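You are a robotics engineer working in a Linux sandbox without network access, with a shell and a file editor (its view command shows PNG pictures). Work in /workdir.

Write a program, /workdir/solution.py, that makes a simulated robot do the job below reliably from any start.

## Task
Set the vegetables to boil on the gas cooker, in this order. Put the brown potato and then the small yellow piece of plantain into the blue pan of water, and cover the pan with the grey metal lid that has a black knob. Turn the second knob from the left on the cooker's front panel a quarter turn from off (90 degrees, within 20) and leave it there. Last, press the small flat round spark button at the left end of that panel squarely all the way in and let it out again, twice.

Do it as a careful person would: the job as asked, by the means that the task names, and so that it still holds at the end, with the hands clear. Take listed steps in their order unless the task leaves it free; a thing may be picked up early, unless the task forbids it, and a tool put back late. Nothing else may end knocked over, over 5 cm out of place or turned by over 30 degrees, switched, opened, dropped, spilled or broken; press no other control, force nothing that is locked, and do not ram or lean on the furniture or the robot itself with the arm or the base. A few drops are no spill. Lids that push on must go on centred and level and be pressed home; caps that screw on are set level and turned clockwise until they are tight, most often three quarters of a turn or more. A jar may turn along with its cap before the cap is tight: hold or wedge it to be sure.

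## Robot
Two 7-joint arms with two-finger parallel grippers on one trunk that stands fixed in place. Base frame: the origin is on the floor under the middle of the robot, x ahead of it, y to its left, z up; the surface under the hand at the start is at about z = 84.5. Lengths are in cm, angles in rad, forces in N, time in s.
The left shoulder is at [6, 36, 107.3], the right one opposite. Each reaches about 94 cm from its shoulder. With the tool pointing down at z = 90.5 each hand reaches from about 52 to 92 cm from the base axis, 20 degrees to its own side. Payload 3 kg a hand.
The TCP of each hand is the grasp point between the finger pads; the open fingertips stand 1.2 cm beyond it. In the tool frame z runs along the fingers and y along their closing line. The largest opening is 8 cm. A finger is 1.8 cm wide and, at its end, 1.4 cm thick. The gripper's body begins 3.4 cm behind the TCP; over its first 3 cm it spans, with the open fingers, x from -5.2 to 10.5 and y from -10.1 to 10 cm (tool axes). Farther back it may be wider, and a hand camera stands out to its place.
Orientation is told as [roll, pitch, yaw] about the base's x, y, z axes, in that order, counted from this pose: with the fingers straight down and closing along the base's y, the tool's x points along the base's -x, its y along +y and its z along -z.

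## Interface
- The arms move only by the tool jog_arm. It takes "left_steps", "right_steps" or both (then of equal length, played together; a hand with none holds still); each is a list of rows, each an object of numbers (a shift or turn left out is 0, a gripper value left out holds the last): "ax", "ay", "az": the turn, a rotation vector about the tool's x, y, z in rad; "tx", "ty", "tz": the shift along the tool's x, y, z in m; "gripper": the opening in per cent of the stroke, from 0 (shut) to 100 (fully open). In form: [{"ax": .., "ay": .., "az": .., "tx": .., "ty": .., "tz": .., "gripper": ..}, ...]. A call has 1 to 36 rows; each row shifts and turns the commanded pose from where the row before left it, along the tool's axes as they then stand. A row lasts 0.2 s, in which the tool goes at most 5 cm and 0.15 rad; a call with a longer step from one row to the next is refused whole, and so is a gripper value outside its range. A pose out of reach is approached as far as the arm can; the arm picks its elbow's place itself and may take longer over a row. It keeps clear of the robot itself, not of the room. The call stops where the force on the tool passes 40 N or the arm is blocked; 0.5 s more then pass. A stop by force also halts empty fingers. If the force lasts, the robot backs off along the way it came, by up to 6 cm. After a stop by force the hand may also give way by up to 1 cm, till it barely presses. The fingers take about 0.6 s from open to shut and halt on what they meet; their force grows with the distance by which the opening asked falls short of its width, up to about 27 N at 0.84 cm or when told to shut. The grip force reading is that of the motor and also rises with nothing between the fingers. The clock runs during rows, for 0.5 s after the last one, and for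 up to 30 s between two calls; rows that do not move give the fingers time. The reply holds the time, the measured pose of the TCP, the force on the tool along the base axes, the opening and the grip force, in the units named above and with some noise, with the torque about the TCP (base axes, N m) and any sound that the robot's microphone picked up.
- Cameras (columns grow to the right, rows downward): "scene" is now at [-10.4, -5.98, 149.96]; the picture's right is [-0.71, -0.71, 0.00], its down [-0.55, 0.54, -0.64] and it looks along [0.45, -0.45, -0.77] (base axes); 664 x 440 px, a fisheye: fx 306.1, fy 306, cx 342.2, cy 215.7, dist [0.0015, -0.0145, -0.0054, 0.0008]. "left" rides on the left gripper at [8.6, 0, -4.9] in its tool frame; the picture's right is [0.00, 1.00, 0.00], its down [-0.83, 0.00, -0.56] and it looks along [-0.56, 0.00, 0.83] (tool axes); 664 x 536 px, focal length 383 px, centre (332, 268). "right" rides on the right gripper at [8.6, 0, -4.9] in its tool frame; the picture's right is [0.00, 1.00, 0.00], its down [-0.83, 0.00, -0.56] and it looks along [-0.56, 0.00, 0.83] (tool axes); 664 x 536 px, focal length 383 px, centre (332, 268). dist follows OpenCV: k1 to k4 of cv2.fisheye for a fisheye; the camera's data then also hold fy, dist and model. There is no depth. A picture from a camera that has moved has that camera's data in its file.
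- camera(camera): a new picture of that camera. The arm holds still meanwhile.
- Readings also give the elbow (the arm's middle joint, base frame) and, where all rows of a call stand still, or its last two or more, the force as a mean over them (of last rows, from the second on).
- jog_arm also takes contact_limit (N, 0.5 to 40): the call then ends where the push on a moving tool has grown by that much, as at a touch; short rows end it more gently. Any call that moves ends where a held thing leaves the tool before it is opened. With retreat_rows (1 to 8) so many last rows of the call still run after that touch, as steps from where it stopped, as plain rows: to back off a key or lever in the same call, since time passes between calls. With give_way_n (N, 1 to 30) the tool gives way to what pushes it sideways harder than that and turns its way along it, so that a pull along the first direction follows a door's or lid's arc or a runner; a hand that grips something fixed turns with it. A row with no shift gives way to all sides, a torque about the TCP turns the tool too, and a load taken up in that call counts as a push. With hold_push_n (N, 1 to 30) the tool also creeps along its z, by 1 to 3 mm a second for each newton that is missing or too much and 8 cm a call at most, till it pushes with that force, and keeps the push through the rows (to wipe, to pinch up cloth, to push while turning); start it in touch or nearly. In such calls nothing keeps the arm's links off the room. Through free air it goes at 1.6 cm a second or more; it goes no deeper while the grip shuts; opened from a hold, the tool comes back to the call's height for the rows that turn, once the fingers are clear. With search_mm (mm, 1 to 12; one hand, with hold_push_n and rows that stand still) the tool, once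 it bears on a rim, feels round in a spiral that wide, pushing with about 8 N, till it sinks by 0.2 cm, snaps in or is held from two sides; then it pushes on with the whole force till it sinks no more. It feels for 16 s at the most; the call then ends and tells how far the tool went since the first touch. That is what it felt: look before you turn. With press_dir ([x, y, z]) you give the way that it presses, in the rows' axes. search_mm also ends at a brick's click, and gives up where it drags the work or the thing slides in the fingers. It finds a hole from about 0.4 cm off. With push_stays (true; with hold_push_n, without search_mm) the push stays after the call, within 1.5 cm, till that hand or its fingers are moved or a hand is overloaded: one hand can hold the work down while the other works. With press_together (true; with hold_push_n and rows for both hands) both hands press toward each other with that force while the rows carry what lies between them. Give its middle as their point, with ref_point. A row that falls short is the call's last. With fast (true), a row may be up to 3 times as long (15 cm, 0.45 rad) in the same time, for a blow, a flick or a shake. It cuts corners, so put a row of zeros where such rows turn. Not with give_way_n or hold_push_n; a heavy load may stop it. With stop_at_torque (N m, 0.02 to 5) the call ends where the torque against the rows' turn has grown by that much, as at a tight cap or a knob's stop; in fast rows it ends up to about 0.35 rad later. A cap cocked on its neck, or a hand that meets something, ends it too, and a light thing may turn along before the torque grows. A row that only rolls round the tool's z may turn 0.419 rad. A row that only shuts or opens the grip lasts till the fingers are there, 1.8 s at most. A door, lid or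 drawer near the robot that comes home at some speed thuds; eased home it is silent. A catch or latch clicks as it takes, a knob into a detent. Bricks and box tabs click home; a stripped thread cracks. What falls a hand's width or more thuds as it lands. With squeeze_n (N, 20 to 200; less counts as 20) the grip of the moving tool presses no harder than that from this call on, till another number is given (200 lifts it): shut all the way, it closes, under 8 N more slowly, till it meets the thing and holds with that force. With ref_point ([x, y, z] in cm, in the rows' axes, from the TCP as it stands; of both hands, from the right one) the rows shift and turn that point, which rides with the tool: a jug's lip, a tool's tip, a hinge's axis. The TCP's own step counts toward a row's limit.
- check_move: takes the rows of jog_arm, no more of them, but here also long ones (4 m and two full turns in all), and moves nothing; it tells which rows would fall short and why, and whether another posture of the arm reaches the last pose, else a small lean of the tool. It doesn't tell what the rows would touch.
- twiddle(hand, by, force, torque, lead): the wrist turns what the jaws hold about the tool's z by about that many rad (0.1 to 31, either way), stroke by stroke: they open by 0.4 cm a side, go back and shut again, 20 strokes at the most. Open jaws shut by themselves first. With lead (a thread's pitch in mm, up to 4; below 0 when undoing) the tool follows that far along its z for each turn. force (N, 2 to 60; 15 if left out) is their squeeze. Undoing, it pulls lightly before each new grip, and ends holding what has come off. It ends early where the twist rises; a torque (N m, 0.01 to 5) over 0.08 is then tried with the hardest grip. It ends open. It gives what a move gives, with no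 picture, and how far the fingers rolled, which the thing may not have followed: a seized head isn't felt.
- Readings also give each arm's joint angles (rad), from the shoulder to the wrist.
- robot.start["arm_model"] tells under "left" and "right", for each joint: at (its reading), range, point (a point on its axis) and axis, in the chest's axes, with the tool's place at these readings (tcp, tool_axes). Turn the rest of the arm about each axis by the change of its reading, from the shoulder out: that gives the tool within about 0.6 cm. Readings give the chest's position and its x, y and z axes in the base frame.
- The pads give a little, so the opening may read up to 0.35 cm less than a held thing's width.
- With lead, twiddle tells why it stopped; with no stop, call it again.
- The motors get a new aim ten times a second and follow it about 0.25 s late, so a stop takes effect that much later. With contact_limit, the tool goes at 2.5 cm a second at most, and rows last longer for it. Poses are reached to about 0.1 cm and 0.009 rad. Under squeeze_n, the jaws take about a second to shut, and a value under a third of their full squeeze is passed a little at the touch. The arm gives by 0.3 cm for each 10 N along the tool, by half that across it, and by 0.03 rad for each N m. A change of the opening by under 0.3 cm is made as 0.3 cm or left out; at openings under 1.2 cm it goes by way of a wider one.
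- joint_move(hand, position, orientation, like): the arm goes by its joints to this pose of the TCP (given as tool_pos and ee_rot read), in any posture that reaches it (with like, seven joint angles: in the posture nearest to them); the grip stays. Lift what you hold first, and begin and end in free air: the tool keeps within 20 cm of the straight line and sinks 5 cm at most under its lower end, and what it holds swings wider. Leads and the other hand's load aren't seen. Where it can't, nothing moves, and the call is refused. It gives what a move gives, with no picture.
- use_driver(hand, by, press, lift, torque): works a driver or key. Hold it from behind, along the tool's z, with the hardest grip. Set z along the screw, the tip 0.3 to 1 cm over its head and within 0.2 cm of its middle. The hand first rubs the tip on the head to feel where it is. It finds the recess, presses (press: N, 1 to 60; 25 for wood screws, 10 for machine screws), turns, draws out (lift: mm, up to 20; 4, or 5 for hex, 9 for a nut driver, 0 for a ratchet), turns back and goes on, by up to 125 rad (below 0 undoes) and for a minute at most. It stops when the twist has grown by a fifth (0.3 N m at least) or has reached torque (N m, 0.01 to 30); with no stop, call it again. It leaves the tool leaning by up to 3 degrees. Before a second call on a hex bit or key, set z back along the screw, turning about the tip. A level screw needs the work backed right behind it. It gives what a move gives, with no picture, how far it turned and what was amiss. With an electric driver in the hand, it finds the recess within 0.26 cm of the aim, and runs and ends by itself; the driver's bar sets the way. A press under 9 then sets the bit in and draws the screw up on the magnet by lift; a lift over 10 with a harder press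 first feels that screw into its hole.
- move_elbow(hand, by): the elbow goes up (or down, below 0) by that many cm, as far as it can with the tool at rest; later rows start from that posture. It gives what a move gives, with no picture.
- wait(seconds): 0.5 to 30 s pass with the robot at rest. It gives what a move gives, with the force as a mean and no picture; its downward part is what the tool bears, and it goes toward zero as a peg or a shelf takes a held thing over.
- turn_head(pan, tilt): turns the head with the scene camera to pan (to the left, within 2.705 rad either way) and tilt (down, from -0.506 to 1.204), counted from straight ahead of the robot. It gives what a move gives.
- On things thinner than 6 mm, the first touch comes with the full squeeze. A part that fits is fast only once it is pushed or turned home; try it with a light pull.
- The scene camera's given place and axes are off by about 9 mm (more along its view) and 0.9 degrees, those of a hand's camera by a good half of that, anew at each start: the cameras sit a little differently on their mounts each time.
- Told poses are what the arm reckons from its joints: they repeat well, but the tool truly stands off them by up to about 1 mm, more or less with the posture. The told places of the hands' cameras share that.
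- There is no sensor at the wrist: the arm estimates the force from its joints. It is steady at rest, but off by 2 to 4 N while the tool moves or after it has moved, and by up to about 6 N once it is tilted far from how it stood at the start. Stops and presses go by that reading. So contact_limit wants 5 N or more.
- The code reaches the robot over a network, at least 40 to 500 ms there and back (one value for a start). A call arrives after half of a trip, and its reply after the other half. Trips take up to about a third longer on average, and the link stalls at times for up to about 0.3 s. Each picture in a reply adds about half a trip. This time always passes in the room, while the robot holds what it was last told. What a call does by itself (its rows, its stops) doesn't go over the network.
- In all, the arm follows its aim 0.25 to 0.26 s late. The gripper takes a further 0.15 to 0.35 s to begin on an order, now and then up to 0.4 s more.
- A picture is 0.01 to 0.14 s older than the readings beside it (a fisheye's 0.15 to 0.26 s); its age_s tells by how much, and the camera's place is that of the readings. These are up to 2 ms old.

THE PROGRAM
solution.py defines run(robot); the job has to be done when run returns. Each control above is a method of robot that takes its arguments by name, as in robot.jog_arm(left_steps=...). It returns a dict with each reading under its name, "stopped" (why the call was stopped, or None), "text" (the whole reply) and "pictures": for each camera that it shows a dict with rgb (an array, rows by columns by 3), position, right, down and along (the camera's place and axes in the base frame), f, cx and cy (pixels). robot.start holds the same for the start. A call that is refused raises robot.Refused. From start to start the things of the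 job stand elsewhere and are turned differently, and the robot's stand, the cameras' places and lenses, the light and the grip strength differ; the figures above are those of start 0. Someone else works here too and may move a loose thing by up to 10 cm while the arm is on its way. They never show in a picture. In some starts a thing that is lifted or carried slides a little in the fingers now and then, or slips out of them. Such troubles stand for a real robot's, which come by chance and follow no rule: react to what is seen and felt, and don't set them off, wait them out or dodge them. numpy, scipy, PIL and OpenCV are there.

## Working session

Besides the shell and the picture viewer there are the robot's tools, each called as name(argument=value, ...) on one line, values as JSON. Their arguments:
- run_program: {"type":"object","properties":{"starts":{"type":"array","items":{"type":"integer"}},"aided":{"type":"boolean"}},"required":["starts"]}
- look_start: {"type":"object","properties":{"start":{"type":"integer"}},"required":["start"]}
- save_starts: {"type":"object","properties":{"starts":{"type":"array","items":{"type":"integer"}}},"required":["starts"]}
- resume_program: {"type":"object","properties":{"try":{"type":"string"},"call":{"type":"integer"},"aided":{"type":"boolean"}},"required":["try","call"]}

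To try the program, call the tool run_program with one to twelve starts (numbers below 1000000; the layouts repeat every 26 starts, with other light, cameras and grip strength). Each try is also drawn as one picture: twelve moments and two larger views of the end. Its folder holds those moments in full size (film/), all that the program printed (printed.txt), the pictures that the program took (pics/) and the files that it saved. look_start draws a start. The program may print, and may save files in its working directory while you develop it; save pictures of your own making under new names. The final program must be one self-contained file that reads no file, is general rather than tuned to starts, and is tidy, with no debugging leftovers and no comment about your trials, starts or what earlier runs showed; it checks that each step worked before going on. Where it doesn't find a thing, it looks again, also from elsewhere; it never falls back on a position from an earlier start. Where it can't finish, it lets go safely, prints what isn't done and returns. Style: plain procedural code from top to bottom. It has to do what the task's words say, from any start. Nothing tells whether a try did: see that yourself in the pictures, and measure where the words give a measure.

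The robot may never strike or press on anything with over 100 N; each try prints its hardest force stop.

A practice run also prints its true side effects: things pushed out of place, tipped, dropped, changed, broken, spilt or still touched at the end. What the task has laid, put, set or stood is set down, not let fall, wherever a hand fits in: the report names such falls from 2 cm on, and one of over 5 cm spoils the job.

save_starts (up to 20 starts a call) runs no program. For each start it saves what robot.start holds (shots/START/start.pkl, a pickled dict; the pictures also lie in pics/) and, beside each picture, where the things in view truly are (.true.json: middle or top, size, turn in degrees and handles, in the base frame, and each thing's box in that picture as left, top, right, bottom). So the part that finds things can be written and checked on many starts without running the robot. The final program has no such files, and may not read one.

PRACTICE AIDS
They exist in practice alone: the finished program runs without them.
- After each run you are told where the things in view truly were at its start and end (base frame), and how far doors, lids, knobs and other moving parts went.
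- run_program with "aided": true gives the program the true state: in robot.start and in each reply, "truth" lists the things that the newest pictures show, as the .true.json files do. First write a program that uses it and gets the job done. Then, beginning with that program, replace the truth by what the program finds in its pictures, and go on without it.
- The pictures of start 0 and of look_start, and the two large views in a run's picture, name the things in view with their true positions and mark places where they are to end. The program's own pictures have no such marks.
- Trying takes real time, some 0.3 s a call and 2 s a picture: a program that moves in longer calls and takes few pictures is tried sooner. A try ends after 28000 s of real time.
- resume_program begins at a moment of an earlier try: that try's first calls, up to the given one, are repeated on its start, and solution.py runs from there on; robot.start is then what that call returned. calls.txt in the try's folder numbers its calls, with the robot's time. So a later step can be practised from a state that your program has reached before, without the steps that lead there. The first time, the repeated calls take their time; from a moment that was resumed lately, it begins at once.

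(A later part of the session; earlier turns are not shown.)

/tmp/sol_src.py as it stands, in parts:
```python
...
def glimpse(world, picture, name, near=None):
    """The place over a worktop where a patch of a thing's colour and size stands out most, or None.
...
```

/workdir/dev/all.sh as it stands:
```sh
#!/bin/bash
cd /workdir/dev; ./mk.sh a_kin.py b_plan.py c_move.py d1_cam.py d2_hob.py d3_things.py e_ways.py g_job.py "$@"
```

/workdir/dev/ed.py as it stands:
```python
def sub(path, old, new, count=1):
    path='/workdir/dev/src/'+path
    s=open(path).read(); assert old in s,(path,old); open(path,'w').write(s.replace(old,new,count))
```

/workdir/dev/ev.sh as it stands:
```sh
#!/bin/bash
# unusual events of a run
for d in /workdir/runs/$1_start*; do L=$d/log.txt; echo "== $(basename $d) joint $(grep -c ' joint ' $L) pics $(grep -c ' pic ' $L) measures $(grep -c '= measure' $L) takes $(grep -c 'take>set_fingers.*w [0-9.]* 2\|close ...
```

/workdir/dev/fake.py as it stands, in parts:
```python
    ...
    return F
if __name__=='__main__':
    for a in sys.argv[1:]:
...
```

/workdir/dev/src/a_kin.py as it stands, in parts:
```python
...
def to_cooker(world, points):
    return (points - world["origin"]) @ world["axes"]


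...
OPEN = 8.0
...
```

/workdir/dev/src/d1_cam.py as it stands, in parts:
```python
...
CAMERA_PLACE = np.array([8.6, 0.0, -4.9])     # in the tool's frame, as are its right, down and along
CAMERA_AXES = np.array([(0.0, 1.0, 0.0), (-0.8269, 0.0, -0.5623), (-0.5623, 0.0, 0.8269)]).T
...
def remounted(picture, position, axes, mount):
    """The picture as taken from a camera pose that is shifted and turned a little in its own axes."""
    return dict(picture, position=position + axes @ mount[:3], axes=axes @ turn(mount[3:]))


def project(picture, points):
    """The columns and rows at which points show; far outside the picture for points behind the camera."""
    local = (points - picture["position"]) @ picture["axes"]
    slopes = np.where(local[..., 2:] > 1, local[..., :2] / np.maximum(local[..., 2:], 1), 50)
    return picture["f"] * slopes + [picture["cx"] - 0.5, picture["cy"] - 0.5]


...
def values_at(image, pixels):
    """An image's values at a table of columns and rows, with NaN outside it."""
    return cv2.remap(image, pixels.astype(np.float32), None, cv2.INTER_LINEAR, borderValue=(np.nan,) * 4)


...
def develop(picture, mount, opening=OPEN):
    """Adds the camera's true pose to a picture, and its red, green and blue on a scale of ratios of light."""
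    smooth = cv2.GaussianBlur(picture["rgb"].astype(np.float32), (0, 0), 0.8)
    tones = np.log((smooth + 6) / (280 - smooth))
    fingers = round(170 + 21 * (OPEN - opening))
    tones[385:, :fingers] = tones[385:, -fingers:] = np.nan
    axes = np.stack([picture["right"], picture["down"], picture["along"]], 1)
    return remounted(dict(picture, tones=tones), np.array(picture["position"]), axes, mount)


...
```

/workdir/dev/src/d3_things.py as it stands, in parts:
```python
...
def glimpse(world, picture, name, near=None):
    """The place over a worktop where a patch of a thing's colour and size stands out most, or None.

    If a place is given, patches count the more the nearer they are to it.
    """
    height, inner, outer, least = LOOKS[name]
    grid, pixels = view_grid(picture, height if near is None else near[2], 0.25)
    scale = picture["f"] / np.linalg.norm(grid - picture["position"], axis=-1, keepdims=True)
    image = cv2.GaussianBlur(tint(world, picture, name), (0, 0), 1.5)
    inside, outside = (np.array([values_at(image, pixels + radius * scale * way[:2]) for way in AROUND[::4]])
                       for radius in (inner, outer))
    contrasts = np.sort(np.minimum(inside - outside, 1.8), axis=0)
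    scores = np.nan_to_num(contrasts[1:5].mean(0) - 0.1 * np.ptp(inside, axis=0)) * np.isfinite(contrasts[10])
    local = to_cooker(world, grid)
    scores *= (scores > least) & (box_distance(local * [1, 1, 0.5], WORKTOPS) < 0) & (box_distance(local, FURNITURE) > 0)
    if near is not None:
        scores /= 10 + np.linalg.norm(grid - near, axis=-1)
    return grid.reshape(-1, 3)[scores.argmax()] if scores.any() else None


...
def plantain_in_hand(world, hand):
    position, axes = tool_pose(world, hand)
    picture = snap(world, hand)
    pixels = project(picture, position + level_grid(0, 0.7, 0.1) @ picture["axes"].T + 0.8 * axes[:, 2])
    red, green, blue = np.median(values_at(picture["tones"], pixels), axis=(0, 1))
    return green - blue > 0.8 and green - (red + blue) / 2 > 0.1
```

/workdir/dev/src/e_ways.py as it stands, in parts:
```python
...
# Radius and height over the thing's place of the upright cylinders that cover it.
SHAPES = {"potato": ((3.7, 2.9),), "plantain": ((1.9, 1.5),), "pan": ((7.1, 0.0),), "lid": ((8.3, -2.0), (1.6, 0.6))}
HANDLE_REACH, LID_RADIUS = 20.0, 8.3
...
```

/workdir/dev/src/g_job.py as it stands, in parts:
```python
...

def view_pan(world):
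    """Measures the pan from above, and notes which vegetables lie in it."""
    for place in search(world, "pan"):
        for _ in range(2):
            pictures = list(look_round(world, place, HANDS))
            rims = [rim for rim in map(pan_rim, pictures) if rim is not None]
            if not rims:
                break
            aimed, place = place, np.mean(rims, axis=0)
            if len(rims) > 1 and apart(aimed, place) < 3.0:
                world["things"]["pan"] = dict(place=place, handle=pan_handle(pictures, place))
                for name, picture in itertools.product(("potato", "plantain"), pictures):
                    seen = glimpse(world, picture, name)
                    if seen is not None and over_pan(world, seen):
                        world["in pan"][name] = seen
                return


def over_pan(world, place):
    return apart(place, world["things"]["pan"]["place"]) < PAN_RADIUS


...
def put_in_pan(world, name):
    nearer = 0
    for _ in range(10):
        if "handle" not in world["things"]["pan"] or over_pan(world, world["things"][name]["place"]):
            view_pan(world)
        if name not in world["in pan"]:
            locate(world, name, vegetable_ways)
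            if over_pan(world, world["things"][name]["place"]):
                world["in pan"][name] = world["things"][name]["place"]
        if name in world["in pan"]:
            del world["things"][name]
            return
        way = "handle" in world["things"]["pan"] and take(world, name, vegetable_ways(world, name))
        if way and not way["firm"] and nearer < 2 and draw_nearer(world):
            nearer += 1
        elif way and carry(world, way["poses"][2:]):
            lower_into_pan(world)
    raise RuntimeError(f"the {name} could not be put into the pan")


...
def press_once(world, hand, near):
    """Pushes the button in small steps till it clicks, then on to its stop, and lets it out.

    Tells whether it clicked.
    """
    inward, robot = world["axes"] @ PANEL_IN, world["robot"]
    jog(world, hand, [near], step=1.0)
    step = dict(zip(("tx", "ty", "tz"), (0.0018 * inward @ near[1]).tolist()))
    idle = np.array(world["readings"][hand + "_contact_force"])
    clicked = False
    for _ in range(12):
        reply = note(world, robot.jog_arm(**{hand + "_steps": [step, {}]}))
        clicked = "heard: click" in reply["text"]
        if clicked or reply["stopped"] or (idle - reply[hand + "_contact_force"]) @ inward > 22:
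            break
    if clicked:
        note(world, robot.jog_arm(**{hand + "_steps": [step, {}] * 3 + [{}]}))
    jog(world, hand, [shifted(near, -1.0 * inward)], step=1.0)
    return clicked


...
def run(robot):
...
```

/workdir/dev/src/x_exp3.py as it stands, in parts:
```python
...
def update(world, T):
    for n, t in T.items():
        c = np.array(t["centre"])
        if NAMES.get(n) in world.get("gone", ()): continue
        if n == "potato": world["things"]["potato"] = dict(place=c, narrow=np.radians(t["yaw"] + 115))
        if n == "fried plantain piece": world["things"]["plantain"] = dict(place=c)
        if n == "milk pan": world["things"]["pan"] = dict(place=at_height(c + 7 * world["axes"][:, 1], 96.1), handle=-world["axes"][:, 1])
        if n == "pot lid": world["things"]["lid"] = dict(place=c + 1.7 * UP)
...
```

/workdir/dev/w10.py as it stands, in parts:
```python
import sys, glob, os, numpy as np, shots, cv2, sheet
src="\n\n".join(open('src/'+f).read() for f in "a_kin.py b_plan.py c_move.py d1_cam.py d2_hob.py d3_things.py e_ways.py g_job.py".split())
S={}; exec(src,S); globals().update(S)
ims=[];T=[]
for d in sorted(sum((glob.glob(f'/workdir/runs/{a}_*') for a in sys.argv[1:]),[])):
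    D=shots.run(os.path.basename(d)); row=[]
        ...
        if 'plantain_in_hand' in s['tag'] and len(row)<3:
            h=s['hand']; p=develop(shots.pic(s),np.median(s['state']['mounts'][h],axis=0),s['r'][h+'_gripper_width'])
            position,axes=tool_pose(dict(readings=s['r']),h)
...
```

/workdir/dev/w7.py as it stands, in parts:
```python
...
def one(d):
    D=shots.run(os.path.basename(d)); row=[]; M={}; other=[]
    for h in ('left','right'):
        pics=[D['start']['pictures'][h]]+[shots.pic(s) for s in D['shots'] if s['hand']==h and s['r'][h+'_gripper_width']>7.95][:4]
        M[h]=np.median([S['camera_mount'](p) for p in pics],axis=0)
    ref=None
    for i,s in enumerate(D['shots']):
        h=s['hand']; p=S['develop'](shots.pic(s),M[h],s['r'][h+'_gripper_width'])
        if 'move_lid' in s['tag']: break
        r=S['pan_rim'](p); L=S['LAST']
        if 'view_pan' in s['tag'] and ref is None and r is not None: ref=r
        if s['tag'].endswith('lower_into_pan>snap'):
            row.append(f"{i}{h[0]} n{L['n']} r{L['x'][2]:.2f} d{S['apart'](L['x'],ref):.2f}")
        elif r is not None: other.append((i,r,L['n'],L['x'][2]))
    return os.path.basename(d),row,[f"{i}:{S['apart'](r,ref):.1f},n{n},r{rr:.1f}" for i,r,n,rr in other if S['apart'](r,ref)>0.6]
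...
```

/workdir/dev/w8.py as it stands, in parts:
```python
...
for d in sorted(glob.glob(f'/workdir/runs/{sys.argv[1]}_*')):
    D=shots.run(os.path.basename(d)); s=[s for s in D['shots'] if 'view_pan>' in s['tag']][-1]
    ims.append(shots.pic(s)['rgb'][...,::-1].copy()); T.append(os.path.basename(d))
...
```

```bash
cd /workdir/dev; python - <<'E'
from ed import sub
sub('d1_cam.py','''    fingers = round(170 + 21 * (OPEN - opening))
    tones[385:, :fingers] = tones[385:, -fingers:] = np.nan
''','''    tips = np.array([(0.8, side * opening / 2, 1.3) for side in (-1, 1)])
    (left, top), (right, _) = project(remounted(picture, CAMERA_PLACE, CAMERA_AXES, mount), tips).astype(int)
    tones[top:, :left] = tones[top:, right:] = np.nan
''')
sub('d3_things.py','np.median(values_at(picture["tones"], pixels), axis=(0, 1))\n    return green - blue > 0.8','np.nanmedian(values_at(picture["tones"], pixels), axis=(0, 1))\n    return green - blue > 0.75')
sub('g_job.py','''    step = dict(zip(("tx", "ty", "tz"), (0.0018 * inward @ near[1]).tolist()))''','''    step = [dict(zip(("tx", "ty", "tz"), (0.0006 * inward @ near[1]).tolist()))] * 3''')
sub('g_job.py','[step, {}]}))','step + [{}]}))')
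sub('g_job.py','[step, {}] * 3 + [{}]','3 * step + [{}, {}]')
E
cat > w12.py <<'E'
import sys, glob, os, numpy as np, shots
from multiprocessing import Pool
src="\n\n".join(open('src/'+f).read() for f in "a_kin.py b_plan.py c_move.py d1_cam.py d2_hob.py d3_things.py e_ways.py g_job.py".split())
src=src.replace("    local = to_cooker(world, grid)\n    scores *=","    LAST.update(s=scores.copy(),g=grid)\n    local = to_cooker(world, grid)\n    scores *=")
S={'LAST':{}}; exec(src,S)
def one(d):
    D=shots.run(os.path.basename(d)); out=[]; stage=0; last=''
    for i,s in enumerate(D['shots']):
        if s['tag'].endswith('lower_into_pan>snap'):
            stage=2 if s['r'][s['hand']+'_gripper_width']<4 else 1
        if 'view_pan>' in s['tag'] and not d.endswith('226'):
            h=s['hand']; p=S['develop'](shots.pic(s),np.median(s['state']['mounts'][h],axis=0),s['r'][h+'_gripper_width']); rim=S['pan_rim'](p)
            if rim is None: continue
            row=[]
            for name in ('potato','plantain'):
                g=S['glimpse'](s['state'],p,name); L=S['LAST']; m=np.linalg.norm((L['g']-rim)[...,:2],axis=-1)<6.9
                row+= [L['s'][m].max(), g is not None and S['apart'](g,rim)<6.9]
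            out.append((os.path.basename(d),i,stage,*row))
    return out
if __name__=='__main__':
    with Pool(2) as P: R=sum(P.map(one,sorted(sum((glob.glob(f'/workdir/runs/{a}_*') for a in sys.argv[1:]),[]))),[])
    for st in range(3):
        A=np.array([r[3:] for r in R if r[2]==st],float)
        print(st,len(A),'potato',np.percentile(A[:,0],[0,5,50,95,100]).round(2),A[:,1].mean().round(3),'plantain',np.percentile(A[:,2],[0,5,50,95,100]).round(2),A[:,3].mean().round(3))
    print([r[:2] for r in R if (r[2]>=1)!=r[4] or (r[2]==2)!=r[6]])
E
time python w12.py 029 076 124 125 126; python w10.py 126 | tail -3
```

```text
0 105 potato [-0.02  0.    0.02  0.05  0.08] 0.0 plantain [0.   0.01 0.02 0.03 0.04] 0.0
1 105 potato [0.59 0.82 1.04 1.15 1.23] 1.0 plantain [0.01 0.09 0.16 0.32 0.5 ] 0.0
2 129 potato [0.53 0.74 1.   1.15 1.25] 1.0 plantain [0.54 0.73 1.17 1.39 1.42] 0.984
[('076_start3', 21), ('076_start3', 23)]
126_start247 | 1.47 0.35 | 1.46 0.35 | 1.50 0.37
126_start250 | 1.43 0.37 | 1.42 0.39 | 1.42 0.38
126_start253 | 1.63 0.48 | 1.63 0.50 | 1.72 0.42
real	0m25.261s
user	0m42.228s
sys	0m3.935s
```

```bash
cd /workdir/dev; python - <<'E'
from ed import sub
sub('g_job.py','''def view_pan(world):
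    """Measures the pan from above, and notes which vegetables lie in it."""''','''def view_pan(world, vegetable=None):
    """Measures the pan from above, and notes it if a vegetable that should lie in it does."""''')
sub('g_job.py','''                for name, picture in itertools.product(("potato", "plantain"), pictures):
                    seen = glimpse(world, picture, name)
                    if seen is not None and over_pan(world, seen):
                        world["in pan"][name] = seen
''','''                for picture in pictures if vegetable else ():
                    seen = glimpse(world, picture, vegetable)
                    if seen is not None and over_pan(world, seen):
                        world["in pan"][vegetable] = seen
''')
sub('g_job.py','''        if "handle" not in world["things"]["pan"] or over_pan(world, world["things"][name]["place"]):
            view_pan(world)
''','''        if over_pan(world, world["things"][name]["place"]):
            view_pan(world, name)
        elif "handle" not in world["things"]["pan"]:
            view_pan(world)
''')
E
grep -n "press_once" -A22 src/g_job.py | head -24; (timeout 500 python fake.py 13 16 > /tmp/f1.txt 2>&1 &  timeout 500 python fake.py 9 0 > /tmp/f2.txt 2>&1; wait); cat /tmp/f1.txt /tmp/f2.txt; ./all.sh z_debug.py
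```

```text
345:def press_once(world, hand, near):
346-    """Pushes the button in small steps till it clicks, then on to its stop, and lets it out.
347-
348-    Tells whether it clicked.
349-    """
350-    inward, robot = world["axes"] @ PANEL_IN, world["robot"]
351-    jog(world, hand, [near], step=1.0)
352-    step = [dict(zip(("tx", "ty", "tz"), (0.0006 * inward @ near[1]).tolist()))] * 3
353-    idle = np.array(world["readings"][hand + "_contact_force"])
354-    clicked = False
355-    for _ in range(12):
356-        reply = note(world, robot.jog_arm(**{hand + "_steps": step + [{}]}))
357-        clicked = "heard: click" in reply["text"]
358-        if clicked or reply["stopped"] or (idle - reply[hand + "_contact_force"]) @ inward > 22:
359-            break
360-    if clicked:
361-        note(world, robot.jog_arm(**{hand + "_steps": 3 * step + [{}, {}]}))
362-    jog(world, hand, [shifted(near, -1.0 * inward)], step=1.0)
363-    return clicked
364-
365-
366-def press_button(world):
367-    presses = 0
--
13 None OK calls 116 j 24 cpu 12 taker15 lower5 taker1 lower1 taker5 turnr2 presr3 [] 1.1
16 None OK calls 140 j 52 cpu 11 takel13 lowel6 taker9 lower5 taker2 turnr2 presr1 [] 2.3
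9 None OK calls 138 j 51 cpu 12 takel6 lowel5 taker3 lower1 taker2 turnl1 presl0 [] 2.1
0 None OK calls 131 j 42 cpu 11 taker1 lower1 taker1 lower1 taker2 turnl9 presl1 [] 1.0
```

run_program(starts=[250,273,276,260,264,269,272,262,265,266,267,268])

```text
start 250: the program ran to its end; ended at 323 s after 167 calls; force stops 0; side effects: none; picture: runs/127_start250/film.png
truly, at the start (base frame, cm): potato middle [95.9, 27.9, 91.2], turned -65.0 degrees; milk pan middle [82.0, -14.4, 91.9], turned -90.0 degrees; fried plantain piece middle [74.7, 24.4, 89.9], turned 6.0 degrees; pot lid middle [89.5, -31.0, 89.9], turned -90.0 degrees; front left ring knob middle [63.5, -13.7, 79.8], turned to 0.0 degrees (shut 0.0, open 150.0); spark button middle [64.3, 1.6, 79.6], slid to -0.0 (shut 0.0, open 0.3); front right ring knob middle [63.5, -21.7, 79.8], turned to 0.0 degrees (shut 0.0, open 150.0); back right ring knob middle [63.5, -29.7, 79.8], turned to 0.0 degrees (shut 0.0, open 150.0); burner cap middle [82.0, -31.0, 86.3], turned -90.0 degrees; back left ring knob middle [63.5, -5.7, 79.8], turned to 0.0 degrees (shut 0.0, open 150.0); oven knob middle [63.5, -38.2, 79.8], turned to 0.0 degrees (shut 0.0, open 190.0)
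truly, at the end (base frame, cm): potato middle [78.6, -5.4, 90.4], turned -89.0 degrees; milk pan middle [81.7, -14.0, 91.9], turned -90.0 degrees; pot lid middle [81.7, -7.2, 98.4], turned -90.0 degrees; front left ring knob middle [63.5, -13.7, 79.8], turned to 89.6 degrees (shut 0.0, open 150.0)
truly, parts that move: front left ring knob turns from 0 (shut) to 150 (open) degrees: 0 at the start, 0 to 89.6 on the way, 89.6 at the end; spark button slides from 0 (shut) to 3 (open) mm: -0 at the start, -0 to 3 on the way, -0 at the end; front right ring knob turns from 0 (shut) to 150 (open) degrees: 0 at the start, 0 to 0 on the way, 0 at the end; back right ring knob turns from 0 (shut) to 150 (open) degrees: 0 at the start, 0 to 0 on the way, 0 at the end; back left ring knob turns from 0 (shut) to 150 (open) degrees: 0 at the start, 0 to 0 on the way, 0 at the end; oven knob turns from 0 (shut) to 190 (open) degrees: 0 at the start, 0 to 0 on the way, 0 at the end; hot tap turns from 0 (shut) to 120 (open) degrees: 0 at the start, 0 to 0 on the way, 0 at the end; oven door turns from 0 (shut) to 88 (open) degrees: -0 at the start, -0 to -0 on the way, -0 at the end
All steps are done.

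start 273: the program ran to its end; ended at 280 s after 162 calls; force stops 0; side effects: none; picture: runs/127_start273/film.png
truly, at the start (base frame, cm): potato middle [96.0, -11.4, 91.2], turned 5.0 degrees; milk pan middle [77.0, -49.4, 91.9], turned -90.0 degrees; fried plantain piece middle [71.1, -18.8, 89.9], turned -82.0 degrees; pot lid middle [84.5, -66.0, 89.9], turned -90.0 degrees; front left ring knob middle [58.5, -48.7, 79.8], turned to 0.0 degrees (shut 0.0, open 150.0); spark button middle [59.3, -33.4, 79.6], slid to -0.0 (shut 0.0, open 0.3)
truly, at the end (base frame, cm): potato middle [79.1, -42.5, 90.5], turned -87.0 degrees; milk pan middle [77.0, -49.4, 91.9], turned -90.0 degrees; fried plantain piece middle [74.2, -42.6, 89.4], turned -106.0 degrees; pot lid middle [76.9, -42.5, 98.4], turned -91.0 degrees; front left ring knob middle [58.5, -48.7, 79.8], turned to 89.8 degrees (shut 0.0, open 150.0); spark button middle [59.3, -33.4, 79.6], slid to -0.0 (shut 0.0, open 0.3)
truly, parts that move: front left ring knob turns from 0 (shut) to 150 (open) degrees: 0 at the start, 0 to 89.8 on the way, 89.8 at the end; spark button slides from 0 (shut) to 3 (open) mm: -0 at the start, -0 to 3 on the way, -0 at the end; front right ring knob turns from 0 (shut) to 150 (open) degrees: 0 at the start, 0 to 0 on the way, 0 at the end; back left ring knob turns from 0 (shut) to 150 (open) degrees: 0 at the start, 0 to 0 on the way, 0 at the end; back right ring knob turns from 0 (shut) to 150 (open) degrees: 0 at the start, 0 to 0 on the way, 0 at the end; oven knob turns from 0 (shut) to 190 (open) degrees: 0 at the start, 0 to 0 on the way, 0 at the end; hot tap turns from 0 (shut) to 120 (open) degrees: 0 at the start, 0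 to 0 on the way, 0 at the end; oven door turns from 0 (shut) to 88 (open) degrees: -0 at the start, -0 to -0 on the way, -0 at the end
All steps are done.

start 276: the program ran to its end; ended at 339 s after 176 calls; force stops 0; side effects: none; picture: runs/127_start276/film.png
truly, at the start (base frame, cm): potato middle [95.9, 27.9, 91.2], turned -65.0 degrees; milk pan middle [82.0, -14.4, 91.9], turned -90.0 degrees; fried plantain piece middle [74.7, 24.4, 89.9], turned 6.0 degrees; pot lid middle [89.5, -31.0, 89.9], turned -90.0 degrees; front left ring knob middle [63.5, -13.7, 79.8], turned to 0.0 degrees (shut 0.0, open 150.0); spark button middle [64.3, 1.6, 79.6], slid to -0.0 (shut 0.0, open 0.3); back right ring knob middle [63.5, -29.7, 79.8], turned to 0.0 degrees (shut 0.0, open 150.0); burner cap middle [82.0, -31.0, 86.3], turned -90.0 degrees; front right ring knob middle [63.5, -21.7, 79.8], turned to 0.0 degrees (shut 0.0, open 150.0); oven knob middle [63.5, -38.2, 79.8], turned to 0.0 degrees (shut 0.0, open 190.0)
truly, at the end (base frame, cm): potato middle [79.1, -5.1, 90.6], turned -98.0 degrees; milk pan middle [81.8, -14.1, 91.9], turned -91.0 degrees; pot lid middle [81.9, -7.0, 98.4], turned -90.0 degrees; front left ring knob middle [63.5, -13.7, 79.8], turned to 90.0 degrees (shut 0.0, open 150.0); spark button middle [64.3, 1.6, 79.6], slid to -0.0 (shut 0.0, open 0.3)
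truly, parts that move: front left ring knob turns from 0 (shut) to 150 (open) degrees: 0 at the start, 0 to 90 on the way, 90 at the end; spark button slides from 0 (shut) to 3 (open) mm: -0 at the start, -0 to 3 on the way, -0 at the end; back right ring knob turns from 0 (shut) to 150 (open) degrees: 0 at the start, 0 to 0 on the way, 0 at the end; front right ring knob turns from 0 (shut) to 150 (open) degrees: 0 at the start, 0 to 0 on the way, 0 at the end; oven knob turns from 0 (shut) to 190 (open) degrees: 0 at the start, 0 to 0 on the way, 0 at the end; back left ring knob turns from 0 (shut) to 150 (open) degrees: 0 at the start, 0 to 0 on the way, 0 at the end; hot tap turns from 0 (shut) to 120 (open) degrees: 0 at the start, 0 to 0 on the way, 0 at the end; oven door turns from 0 (shut) to 88 (open) degrees: -0 at the start, -0 to -0 on the way, -0 at the end
All steps are done.

start 260: the program ran to its end; ended at 259 s after 173 calls; force stops 0; side effects: none; picture: runs/127_start260/film.png
truly, at the start (base frame, cm): potato middle [84.1, -40.8, 91.2], turned 142.0 degrees; milk pan middle [44.3, -57.6, 91.9], turned -135.0 degrees; fried plantain piece middle [63.0, -17.7, 89.9], turned -49.0 degrees; pot lid middle [37.8, -74.6, 89.9], turned -135.0 degrees; front left ring knob middle [31.7, -44.0, 79.8], turned to 0.0 degrees (shut 0.0, open 150.0); spark button middle [43.1, -33.7, 79.6], slid to -0.0 (shut 0.0, open 0.3); back left ring knob middle [37.3, -38.3, 79.8], turned to 0.0 degrees (shut 0.0, open 150.0)
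truly, at the end (base frame, cm): milk pan middle [44.3, -57.6, 91.9], turned -135.0 degrees; pot lid middle [49.4, -52.8, 98.4], turned -135.0 degrees; front left ring knob middle [31.7, -44.0, 79.8], turned to 90.5 degrees (shut 0.0, open 150.0); spark button middle [43.1, -33.7, 79.6], slid to -0.0 (shut 0.0, open 0.3); oven knob middle [14.3, -61.3, 79.8], turned to 0.0 degrees (shut 0.0, open 190.0); back right ring knob middle [20.4, -55.3, 79.8], turned to 0.0 degrees (shut 0.0, open 150.0); burner cap middle [32.5, -69.3, 86.3], turned -135.0 degrees; front right ring knob middle [26.0, -49.6, 79.8], turned to 0.0 degrees (shut 0.0, open 150.0)
truly, parts that move: front left ring knob turns from 0 (shut) to 150 (open) degrees: 0 at the start, 0 to 90.5 on the way, 90.5 at the end; spark button slides from 0 (shut) to 3 (open) mm: -0 at the start, -0 to 3 on the way, -0 at the end; back left ring knob turns from 0 (shut) to 150 (open) degrees: 0 at the start, 0 to 0 on the way, 0 at the end; front right ring knob turns from 0 (shut) to 150 (open) degrees: 0 at the start, 0 to 0 on the way, 0 at the end; back right ring knob turns from 0 (shut) to 150 (open) degrees: 0 at the start, 0 to 0 on the way, 0 at the end; oven knob turns from 0 (shut) to 190 (open) degrees: 0 at the start, 0 to 0 on the way, 0 at the end; hot tap turns from 0 (shut) to 120 (open) degrees: 0 at the start, 0 to 0 on the way, 0 at the end; oven door turns from 0 (shut) to 88 (open) degrees: -0 at the start, -0 to -0 on the way, -0 at the end
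All steps are done.

start 264: the program ran to its end; ended at 384 s after 207 calls; force stops 1, the hardest at 40 N; side effects: glasses doorR was changed; picture: runs/127_start264/film.png
truly, at the start (base frame, cm): potato middle [88.2, 18.0, 91.0], turned 127.0 degrees; milk pan middle [72.0, -24.4, 91.9], turned -90.0 degrees; fried plantain piece middle [67.0, 14.1, 89.9], turned -70.0 degrees; pot lid middle [79.5, -41.0, 89.9], turned -90.0 degrees; front left ring knob middle [53.5, -23.7, 79.8], turned to 0.0 degrees (shut 0.0, open 150.0); spark button middle [54.3, -8.4, 79.6], slid to -0.0 (shut 0.0, open 0.3); glass cupboard right door middle [61.1, 48.5, 160.0], turned to 84.0 degrees (shut 0.0, open 120.0); front right ring knob middle [53.5, -31.7, 79.8], turned to 0.0 degrees (shut 0.0, open 150.0); back right ring knob middle [53.5, -39.7, 79.8], turned to 0.0 degrees (shut 0.0, open 150.0); burner cap middle [72.0, -41.0, 86.3], turned -90.0 degrees; back left ring knob middle [53.5, -15.7, 79.8], turned to 0.0 degrees (shut 0.0, open 150.0)
truly, at the end (base frame, cm): milk pan middle [71.8, -23.8, 91.9], turned -90.0 degrees; pot lid middle [71.7, -16.7, 98.4], turned -90.0 degrees; front left ring knob middle [53.5, -23.7, 79.8], turned to 90.1 degrees (shut 0.0, open 150.0); spark button middle [54.3, -8.4, 79.6], slid to -0.0 (shut 0.0, open 0.3)
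truly, parts that move: front left ring knob turns from 0 (shut) to 150 (open) degrees: 0 at the start, 0 to 90.1 on the way, 90.1 at the end; spark button slides from 0 (shut) to 3 (open) mm: -0 at the start, -0 to 3 on the way, -0 at the end; glass cupboard right door turns from 0 (shut) to 120 (open) degrees: 84 at the start, 84 to 84 on the way, 84 at the end; front right ring knob turns from 0 (shut) to 150 (open) degrees: 0 at the start, 0 to 0 on the way, 0 at the end; back right ring knob turns from 0 (shut) to 150 (open) degrees: 0 at the start, 0 to 0 on the way, 0 at the end; back left ring knob turns from 0 (shut) to 150 (open) degrees: 0 at the start, 0 to 0 on the way, 0 at the end; oven knob turns from 0 (shut) to 190 (open) degrees: 0 at the start, 0 to 0 on the way, 0 at the end; tap spout turns from -50 (shut) to 50 (open) degrees: -42 at the start, -42 to -42 on the way, -42 at the end
All steps are done.

start 269: the program ran to its end; ended at 261 s after 172 calls; force stops 0; side effects: none; picture: runs/127_start269/film.png
truly, at the start (base frame, cm): potato middle [89.4, 19.6, 91.2], turned 154.0 degrees; milk pan middle [77.0, -19.4, 91.9], turned -90.0 degrees; fried plantain piece middle [72.3, 20.5, 89.9], turned -72.0 degrees; pot lid middle [84.5, -36.0, 89.9], turned -90.0 degrees; front left ring knob middle [58.5, -18.7, 79.8], turned to 0.0 degrees (shut 0.0, open 150.0); spark button middle [59.3, -3.4, 79.6], slid to -0.0 (shut 0.0, open 0.3); back right ring knob middle [58.5, -34.7, 79.8], turned to 0.0 degrees (shut 0.0, open 150.0); front right ring knob middle [58.5, -26.7, 79.8], turned to 0.0 degrees (shut 0.0, open 150.0); burner cap middle [77.0, -36.0, 86.3], turned -90.0 degrees; oven knob middle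 [58.5, -43.2, 79.8], turned to 0.0 degrees (shut 0.0, open 190.0)
truly, at the end (base frame, cm): milk pan middle [76.7, -18.9, 91.9], turned -90.0 degrees; pot lid middle [76.7, -11.8, 98.4], turned -90.0 degrees; front left ring knob middle [58.5, -18.7, 79.8], turned to 89.4 degrees (shut 0.0, open 150.0); spark button middle [59.3, -3.4, 79.6], slid to -0.0 (shut 0.0, open 0.3)
truly, parts that move: front left ring knob turns from 0 (shut) to 150 (open) degrees: 0 at the start, 0 to 89.4 on the way, 89.4 at the end; spark button slides from 0 (shut) to 3 (open) mm: -0 at the start, -0 to 3 on the way, -0 at the end; back right ring knob turns from 0 (shut) to 150 (open) degrees: 0 at the start, 0 to 0 on the way, 0 at the end; front right ring knob turns from 0 (shut) to 150 (open) degrees: 0 at the start, 0 to 0 on the way, 0 at the end; oven knob turns from 0 (shut) to 190 (open) degrees: 0 at the start, 0 to 0 on the way, 0 at the end; back left ring knob turns from 0 (shut) to 150 (open) degrees: 0 at the start, 0 to 0 on the way, 0 at the end; hot tap turns from 0 (shut) to 120 (open) degrees: 0 at the start, 0 to 0 on the way, 0 at the end; oven door turns from 0 (shut) to 88 (open) degrees: -0 at the start, -0 to -0 on the way, -0 at the end
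All steps are done.

start 272: the program ran to its end; ended at 384 s after 205 calls; force stops 0; side effects: none; picture: runs/127_start272/film.png
truly, at the start (base frame, cm): potato middle [56.8, 17.8, 91.2], turned 0.0 degrees; milk pan middle [72.0, -24.4, 91.9], turned -90.0 degrees; fried plantain piece middle [90.3, 17.0, 89.9], turned 174.0 degrees; pot lid middle [79.5, -41.0, 89.9], turned -90.0 degrees; front left ring knob middle [53.5, -23.7, 79.8], turned to 0.0 degrees (shut 0.0, open 150.0); spark button middle [54.3, -8.4, 79.6], slid to -0.0 (shut 0.0, open 0.3); burner cap middle [72.0, -41.0, 86.3], turned -90.0 degrees
truly, at the end (base frame, cm): milk pan middle [72.0, -24.4, 91.9], turned -90.0 degrees; pot lid middle [72.0, -17.3, 98.4], turned -90.0 degrees; front left ring knob middle [53.5, -23.7, 79.8], turned to 90.0 degrees (shut 0.0, open 150.0); spark button middle [54.3, -8.4, 79.6], slid to -0.0 (shut 0.0, open 0.3)
truly, parts that move: front left ring knob turns from 0 (shut) to 150 (open) degrees: 0 at the start, 0 to 90 on the way, 90 at the end; spark button slides from 0 (shut) to 3 (open) mm: -0 at the start, -0 to 3 on the way, -0 at the end; back right ring knob turns from 0 (shut) to 150 (open) degrees: 0 at the start, 0 to 0 on the way, 0 at the end; front right ring knob turns from 0 (shut) to 150 (open) degrees: 0 at the start, 0 to 0 on the way, 0 at the end; oven knob turns from 0 (shut) to 190 (open) degrees: 0 at the start, 0 to 0 on the way, 0 at the end; back left ring knob turns from 0 (shut) to 150 (open) degrees: 0 at the start, 0 to 0 on the way, 0 at the end; hot tap turns from 0 (shut) to 120 (open) degrees: 0 at the start, 0 to 0 on the way, 0 at the end; tap spout turns from -50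 (shut) to 50 (open) degrees: -42 at the start, -42 to -42 on the way, -42 at the end
All steps are done.

start 262: the program ran to its end; ended at 323 s after 186 calls; force stops 0; side effects: none; picture: runs/127_start262/film.png
truly, at the start (base frame, cm): potato middle [67.0, 21.5, 91.2], turned -70.0 degrees; milk pan middle [77.0, -9.4, 91.9], turned -90.0 degrees; fried plantain piece middle [76.7, 25.4, 89.9], turned -135.0 degrees; pot lid middle [84.5, -26.0, 89.9], turned -90.0 degrees; front left ring knob middle [58.5, -8.7, 79.8], turned to 0.0 degrees (shut 0.0, open 150.0); spark button middle [59.3, 6.6, 79.6], slid to -0.0 (shut 0.0, open 0.3); burner cap middle [77.0, -26.0, 86.3], turned -90.0 degrees; front right ring knob middle [58.5, -16.7, 79.8], turned to 0.0 degrees (shut 0.0, open 150.0); back right ring knob middle [58.5, -24.7, 79.8], turned to 0.0 degrees (shut 0.0, open 150.0)
truly, at the end (base frame, cm): milk pan middle [77.1, -9.2, 91.9], turned -91.0 degrees; pot lid middle [76.9, -2.0, 98.4], turned -90.0 degrees; front left ring knob middle [58.5, -8.7, 79.8], turned to 90.2 degrees (shut 0.0, open 150.0); spark button middle [59.3, 6.6, 79.6], slid to -0.0 (shut 0.0, open 0.3)
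truly, parts that move: front left ring knob turns from 0 (shut) to 150 (open) degrees: 0 at the start, 0 to 90.2 on the way, 90.2 at the end; spark button slides from 0 (shut) to 3 (open) mm: -0 at the start, -0 to 3 on the way, -0 at the end; front right ring knob turns from 0 (shut) to 150 (open) degrees: 0 at the start, 0 to 0 on the way, 0 at the end; back right ring knob turns from 0 (shut) to 150 (open) degrees: 0 at the start, 0 to 0 on the way, 0 at the end; tall wall cupboard door turns from 0 (shut) to 95 (open) degrees: 69 at the start, 69 to 69 on the way, 69 at the end; back left ring knob turns from 0 (shut) to 150 (open) degrees: 0 at the start, 0 to 0 on the way, 0 at the end; oven knob turns from 0 (shut) to 190 (open) degrees: 0 at the start, 0 to 0 on the way, 0 at the end; oven door turns from 0 (shut) to 88 (open) degrees: -0 at the start, -0 to -0 on the way, -0 at the end
All steps are done.

start 265: the program ran to its end; ended at 286 s after 188 calls; force stops 0; side effects: none; picture: runs/127_start265/film.png
truly, at the start (base frame, cm): potato middle [59.9, 25.3, 91.2], turned -8.0 degrees; milk pan middle [67.0, -19.4, 91.9], turned -90.0 degrees; fried plantain piece middle [72.7, 9.9, 89.9], turned 122.0 degrees; pot lid middle [74.5, -36.0, 89.9], turned -90.0 degrees; front left ring knob middle [48.5, -18.7, 79.8], turned to 0.0 degrees (shut 0.0, open 150.0); spark button middle [49.3, -3.4, 79.6], slid to -0.0 (shut 0.0, open 0.3); burner cap middle [67.0, -36.0, 86.3], turned -90.0 degrees
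truly, at the end (base frame, cm): milk pan middle [67.0, -19.4, 91.9], turned -90.0 degrees; pot lid middle [66.9, -12.5, 98.4], turned -90.0 degrees; front left ring knob middle [48.5, -18.7, 79.8], turned to 89.6 degrees (shut 0.0, open 150.0); spark button middle [49.3, -3.4, 79.6], slid to -0.0 (shut 0.0, open 0.3)
truly, parts that move: front left ring knob turns from 0 (shut) to 150 (open) degrees: 0 at the start, 0 to 89.6 on the way, 89.6 at the end; spark button slides from 0 (shut) to 3 (open) mm: -0 at the start, -0 to 3 on the way, -0 at the end; back left ring knob turns from 0 (shut) to 150 (open) degrees: 0 at the start, 0 to 0 on the way, 0 at the end; front right ring knob turns from 0 (shut) to 150 (open) degrees: 0 at the start, 0 to 0 on the way, 0 at the end; back right ring knob turns from 0 (shut) to 150 (open) degrees: 0 at the start, 0 to 0 on the way, 0 at the end; oven knob turns from 0 (shut) to 190 (open) degrees: 0 at the start, 0 to 0 on the way, 0 at the end; oven door turns from 0 (shut) to 88 (open) degrees: -0 at the start, -0 to -0 on the way, -0 at the end; microwave door turns from 0 (shut) to 95 (open) degrees: 0 at the start, 0 to 0 on the way, 0 at the end
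All steps are done.

start 266: the program ran to its end; ended at 309 s after 198 calls; force stops 0; side effects: none; picture: runs/127_start266/film.png
truly, at the start (base frame, cm): potato middle [60.1, 30.1, 91.2], turned -32.0 degrees; milk pan middle [72.0, -14.4, 91.9], turned -90.0 degrees; fried plantain piece middle [63.7, 20.8, 89.9], turned 44.0 degrees; pot lid middle [79.5, -31.0, 89.9], turned -90.0 degrees; front left ring knob middle [53.5, -13.7, 79.8], turned to 0.0 degrees (shut 0.0, open 150.0); spark button middle [54.3, 1.6, 79.6], slid to -0.0 (shut 0.0, open 0.3); front right ring knob middle [53.5, -21.7, 79.8], turned to 0.0 degrees (shut 0.0, open 150.0); back left ring knob middle [53.5, -5.7, 79.8], turned to 0.0 degrees (shut 0.0, open 150.0); burner cap middle [72.0, -31.0, 86.3], turned -90.0 degrees; back right ring knob middle [53.5, -29.7, 79.8], turned to 0.0 degrees (shut 0.0, open 150.0); oven knob middle [53.5, -38.2, 79.8], turned to 0.0 degrees (shut 0.0, open 190.0); pan support middle [83.5, -7.4, 86.1], turned -90.0 degrees
truly, at the end (base frame, cm): milk pan middle [71.9, -14.5, 91.9], turned -89.0 degrees; pot lid middle [71.7, -7.5, 98.4], turned -93.0 degrees; front left ring knob middle [53.5, -13.7, 79.8], turned to 89.8 degrees (shut 0.0, open 150.0); spark button middle [54.3, 1.6, 79.6], slid to -0.0 (shut 0.0, open 0.3)
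truly, parts that move: front left ring knob turns from 0 (shut) to 150 (open) degrees: 0 at the start, 0 to 89.8 on the way, 89.8 at the end; spark button slides from 0 (shut) to 3 (open) mm: -0 at the start, -0 to 3 on the way, -0 at the end; front right ring knob turns from 0 (shut) to 150 (open) degrees: 0 at the start, 0 to 0 on the way, 0 at the end; back left ring knob turns from 0 (shut) to 150 (open) degrees: 0 at the start, 0 to 0 on the way, 0 at the end; back right ring knob turns from 0 (shut) to 150 (open) degrees: 0 at the start, 0 to 0 on the way, 0 at the end; oven knob turns from 0 (shut) to 190 (open) degrees: 0 at the start, 0 to 0 on the way, 0 at the end; oven door turns from 0 (shut) to 88 (open) degrees: -0 at the start, -0 to -0 on the way, -0 at the end
All steps are done.

start 267: the program ran to its end; ended at 278 s after 185 calls; force stops 0; side effects: none; picture: runs/127_start267/film.png
truly, at the start (base frame, cm): potato middle [57.2, 23.0, 91.2], turned -125.0 degrees; milk pan middle [72.0, -9.4, 91.9], turned -90.0 degrees; fried plantain piece middle [65.0, 31.8, 89.9], turned -109.0 degrees; pot lid middle [79.5, -26.0, 89.9], turned -90.0 degrees; front left ring knob middle [53.5, -8.7, 79.8], turned to 0.0 degrees (shut 0.0, open 150.0); spark button middle [54.3, 6.6, 79.6], slid to -0.0 (shut 0.0, open 0.3); burner cap middle [72.0, -26.0, 86.3], turned -90.0 degrees; pan support middle [83.5, -26.0, 86.1], turned -90.0 degrees; front right ring knob middle [53.5, -16.7, 79.8], turned to 0.0 degrees (shut 0.0, open 150.0); back right ring knob middle [53.5, -24.7, 79.8], turned to 0.0 degrees (shut 0.0, open 150.0); pan support middle [83.5, -2.4, 86.1], turned -90.0 degrees; oven knob middle [53.5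, -33.2, 79.8], turned to 0.0 degrees (shut 0.0, open 190.0); back left ring knob middle [53.5, -0.7, 79.8], turned to 0.0 degrees (shut 0.0, open 150.0)
truly, at the end (base frame, cm): milk pan middle [72.0, -9.3, 91.9], turned -90.0 degrees; pot lid middle [72.2, -2.1, 98.4], turned -90.0 degrees; front left ring knob middle [53.5, -8.7, 79.8], turned to 89.8 degrees (shut 0.0, open 150.0); spark button middle [54.3, 6.6, 79.6], slid to -0.0 (shut 0.0, open 0.3)
truly, parts that move: front left ring knob turns from 0 (shut) to 150 (open) degrees: 0 at the start, 0 to 89.8 on the way, 89.8 at the end; spark button slides from 0 (shut) to 3 (open) mm: -0 at the start, -0 to 3 on the way, -0 at the end; front right ring knob turns from 0 (shut) to 150 (open) degrees: 0 at the start, 0 to 0 on the way, 0 at the end; back right ring knob turns from 0 (shut) to 150 (open) degrees: 0 at the start, 0 to 0 on the way, 0 at the end; oven knob turns from 0 (shut) to 190 (open) degrees: 0 at the start, 0 to 0 on the way, 0 at the end; back left ring knob turns from 0 (shut) to 150 (open) degrees: 0 at the start, 0 to 0 on the way, 0 at the end; oven door turns from 0 (shut) to 88 (open) degrees: -0 at the start, -0 to -0 on the way, -0 at the end; microwave door turns from 0 (shut) to 95 (open) degrees: 0 at the start, 0 to 0 on the way, 0 at the end
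All steps are done.

start 268: the program ran to its end; ended at 273 s after 162 calls; force stops 0; side effects: none; picture: runs/127_start268/film.png
truly, at the start (base frame, cm): potato middle [90.7, 31.8, 91.2], turned 135.0 degrees; milk pan middle [72.0, -4.4, 91.9], turned -90.0 degrees; fried plantain piece middle [69.5, 29.2, 89.9], turned 126.0 degrees; pot lid middle [79.5, -21.0, 89.9], turned -90.0 degrees; front left ring knob middle [53.5, -3.7, 79.8], turned to 0.0 degrees (shut 0.0, open 150.0); spark button middle [54.3, 11.6, 79.6], slid to -0.0 (shut 0.0, open 0.3); burner cap middle [72.0, -21.0, 86.3], turned -90.0 degrees; back right ring knob middle [53.5, -19.7, 79.8], turned to 0.0 degrees (shut 0.0, open 150.0); front right ring knob middle [53.5, -11.7, 79.8], turned to 0.0 degrees (shut 0.0, open 150.0); oven knob middle [53.5, -28.2, 79.8], turned to 0.0 degrees (shut 0.0, open 190.0); pan support middle [83.5, -21.0, 86.1], turned -90.0 degrees
truly, at the end (base frame, cm): milk pan middle [72.0, -4.4, 91.9], turned -90.0 degrees; pot lid middle [72.2, 2.7, 98.4], turned -88.0 degrees; front left ring knob middle [53.5, -3.7, 79.8], turned to 90.3 degrees (shut 0.0, open 150.0); spark button middle [54.3, 11.6, 79.6], slid to -0.0 (shut 0.0, open 0.3); oven knob middle [53.5, -28.2, 79.8], turned to 0.0 degrees (shut 0.0, open 190.0); back right ring knob middle [53.5, -19.7, 79.8], turned to 0.0 degrees (shut 0.0, open 150.0)
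truly, parts that move: front left ring knob turns from 0 (shut) to 150 (open) degrees: 0 at the start, 0 to 90.3 on the way, 90.3 at the end; spark button slides from 0 (shut) to 3 (open) mm: -0 at the start, -0 to 3 on the way, -0 at the end; back right ring knob turns from 0 (shut) to 150 (open) degrees: 0 at the start, 0 to 0 on the way, 0 at the end; front right ring knob turns from 0 (shut) to 150 (open) degrees: 0 at the start, 0 to 0 on the way, 0 at the end; oven knob turns from 0 (shut) to 190 (open) degrees: 0 at the start, 0 to 0 on the way, 0 at the end; back left ring knob turns from 0 (shut) to 150 (open) degrees: 0 at the start, 0 to 0 on the way, 0 at the end; oven door turns from 0 (shut) to 88 (open) degrees: -0 at the start, -0 to -0 on the way, -0 at the end; hot tap turns from 0 (shut) to 120 (open) degrees: 0 at the start, 0 to 0 on the way, 0 at the end
All steps are done.
```

```bash
cd /workdir/dev; ./ev.sh 127 190 30 | head -80; ls /workdir/runs | tail -20
```

```text
== 127_start250 joint 44 pics 34 measures 4 takes 1 All steps are done.
== 127_start260 joint 45 pics 36 measures 4 takes 3 All steps are done.
5 t17 jog_a r survey>search>reach>jog [15.9, -2.4, 107.3] w 8.0 0.1 F [-1.0, 1.7, 2.5] 
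6 pic 0 right survey>survey>search>snap
7 t20 jog_a r survey>search>reach>jog [12.3, -19.1, 107.4] w 8.0 0.1 F [-0.3, 0.8, 2.1] 
8 pic 1 right survey>survey>search>snap
== 127_start262 joint 68 pics 35 measures 4 takes 1 All steps are done.
== 127_start264 joint 73 pics 40 measures 4 takes 1 All steps are done.
16 pic 0 right survey>survey>search>snap
   = sight potato -> None cpu 0.1
33 t61 jog_a r locate>search>reach>jog [8.3, 33.0, 107.3] w 8.0 0.1 F [2.1, -1.6, -1.1] 
34 pic 7 right put_in_pan>locate>search>snap
46 pic 8 left put_in_pan>locate>search>snap
87 t164 joint l view_pan>look_round>reach_view>reach>travel [15.2, 46.9, 100.2] w 8.0 0.1 F [0.6, 1.7, -2.1] STOP stopped (left hand): the arm was blocked; 
== 127_start265 joint 67 pics 34 measures 4 takes 3 All steps are done.
== 127_start266 joint 80 pics 34 measures 4 takes 1 All steps are done.
== 127_start267 joint 65 pics 34 measures 4 takes 1 All steps are done.
== 127_start268 joint 41 pics 34 measures 4 takes 1 All steps are done.
== 127_start269 joint 49 pics 36 measures 4 takes 1 All steps are done.
11 pic 0 left survey>survey>search>snap
12 t23 jog_a l survey>search>reach>jog [27.2, 38.0, 107.4] w 8.01 0.1 F [-0.3, 0.8, 1.0] 
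13 pic 1 left survey>survey>search>snap
== 127_start272 joint 82 pics 37 measures 4 takes 3 All steps are done.
8 pic 0 right survey>survey>search>snap
9 t22 jog_a r survey>search>reach>jog [8.3, 33.0, 107.3] w 8.01 0.2 F [0.0, 0.5, 0.7] 
10 pic 1 right survey>survey>search>snap
20 pic 2 left survey>survey>search>snap
== 127_start273 joint 27 pics 39 measures 4 takes 3 All steps are done.
4 t16 jog_a r survey>search>reach>jog [17.3, -2.8, 107.4] w 8.0 0.1 F [0.3, -0.7, 0.5] 
5 pic 0 right survey>survey>search>snap
   = sight lid -> None cpu 0.0
90 t142 jog_a r locate>search>reach>jog [13.3, 2.7, 107.3] w 7.95 0.1 F [-1.2, -0.1, 0.1] 
91 pic 27 right cover_pan>locate>search>snap
92 t145 jog_a r locate>search>reach>jog [11.6, -14.2, 107.5] w 7.95 0.0 F [-2.0, 1.9, 0.5] 
93 pic 28 right cover_pan>locate>search>snap
== 127_start276 joint 54 pics 34 measures 4 takes 3 All steps are done.
126_start237
126_start238
126_start243
126_start244
126_start246
126_start247
126_start250
126_start253
127_start250
127_start260
127_start262
127_start264
127_start265
127_start266
127_start267
127_start268
127_start269
127_start272
127_start273
127_start276
```

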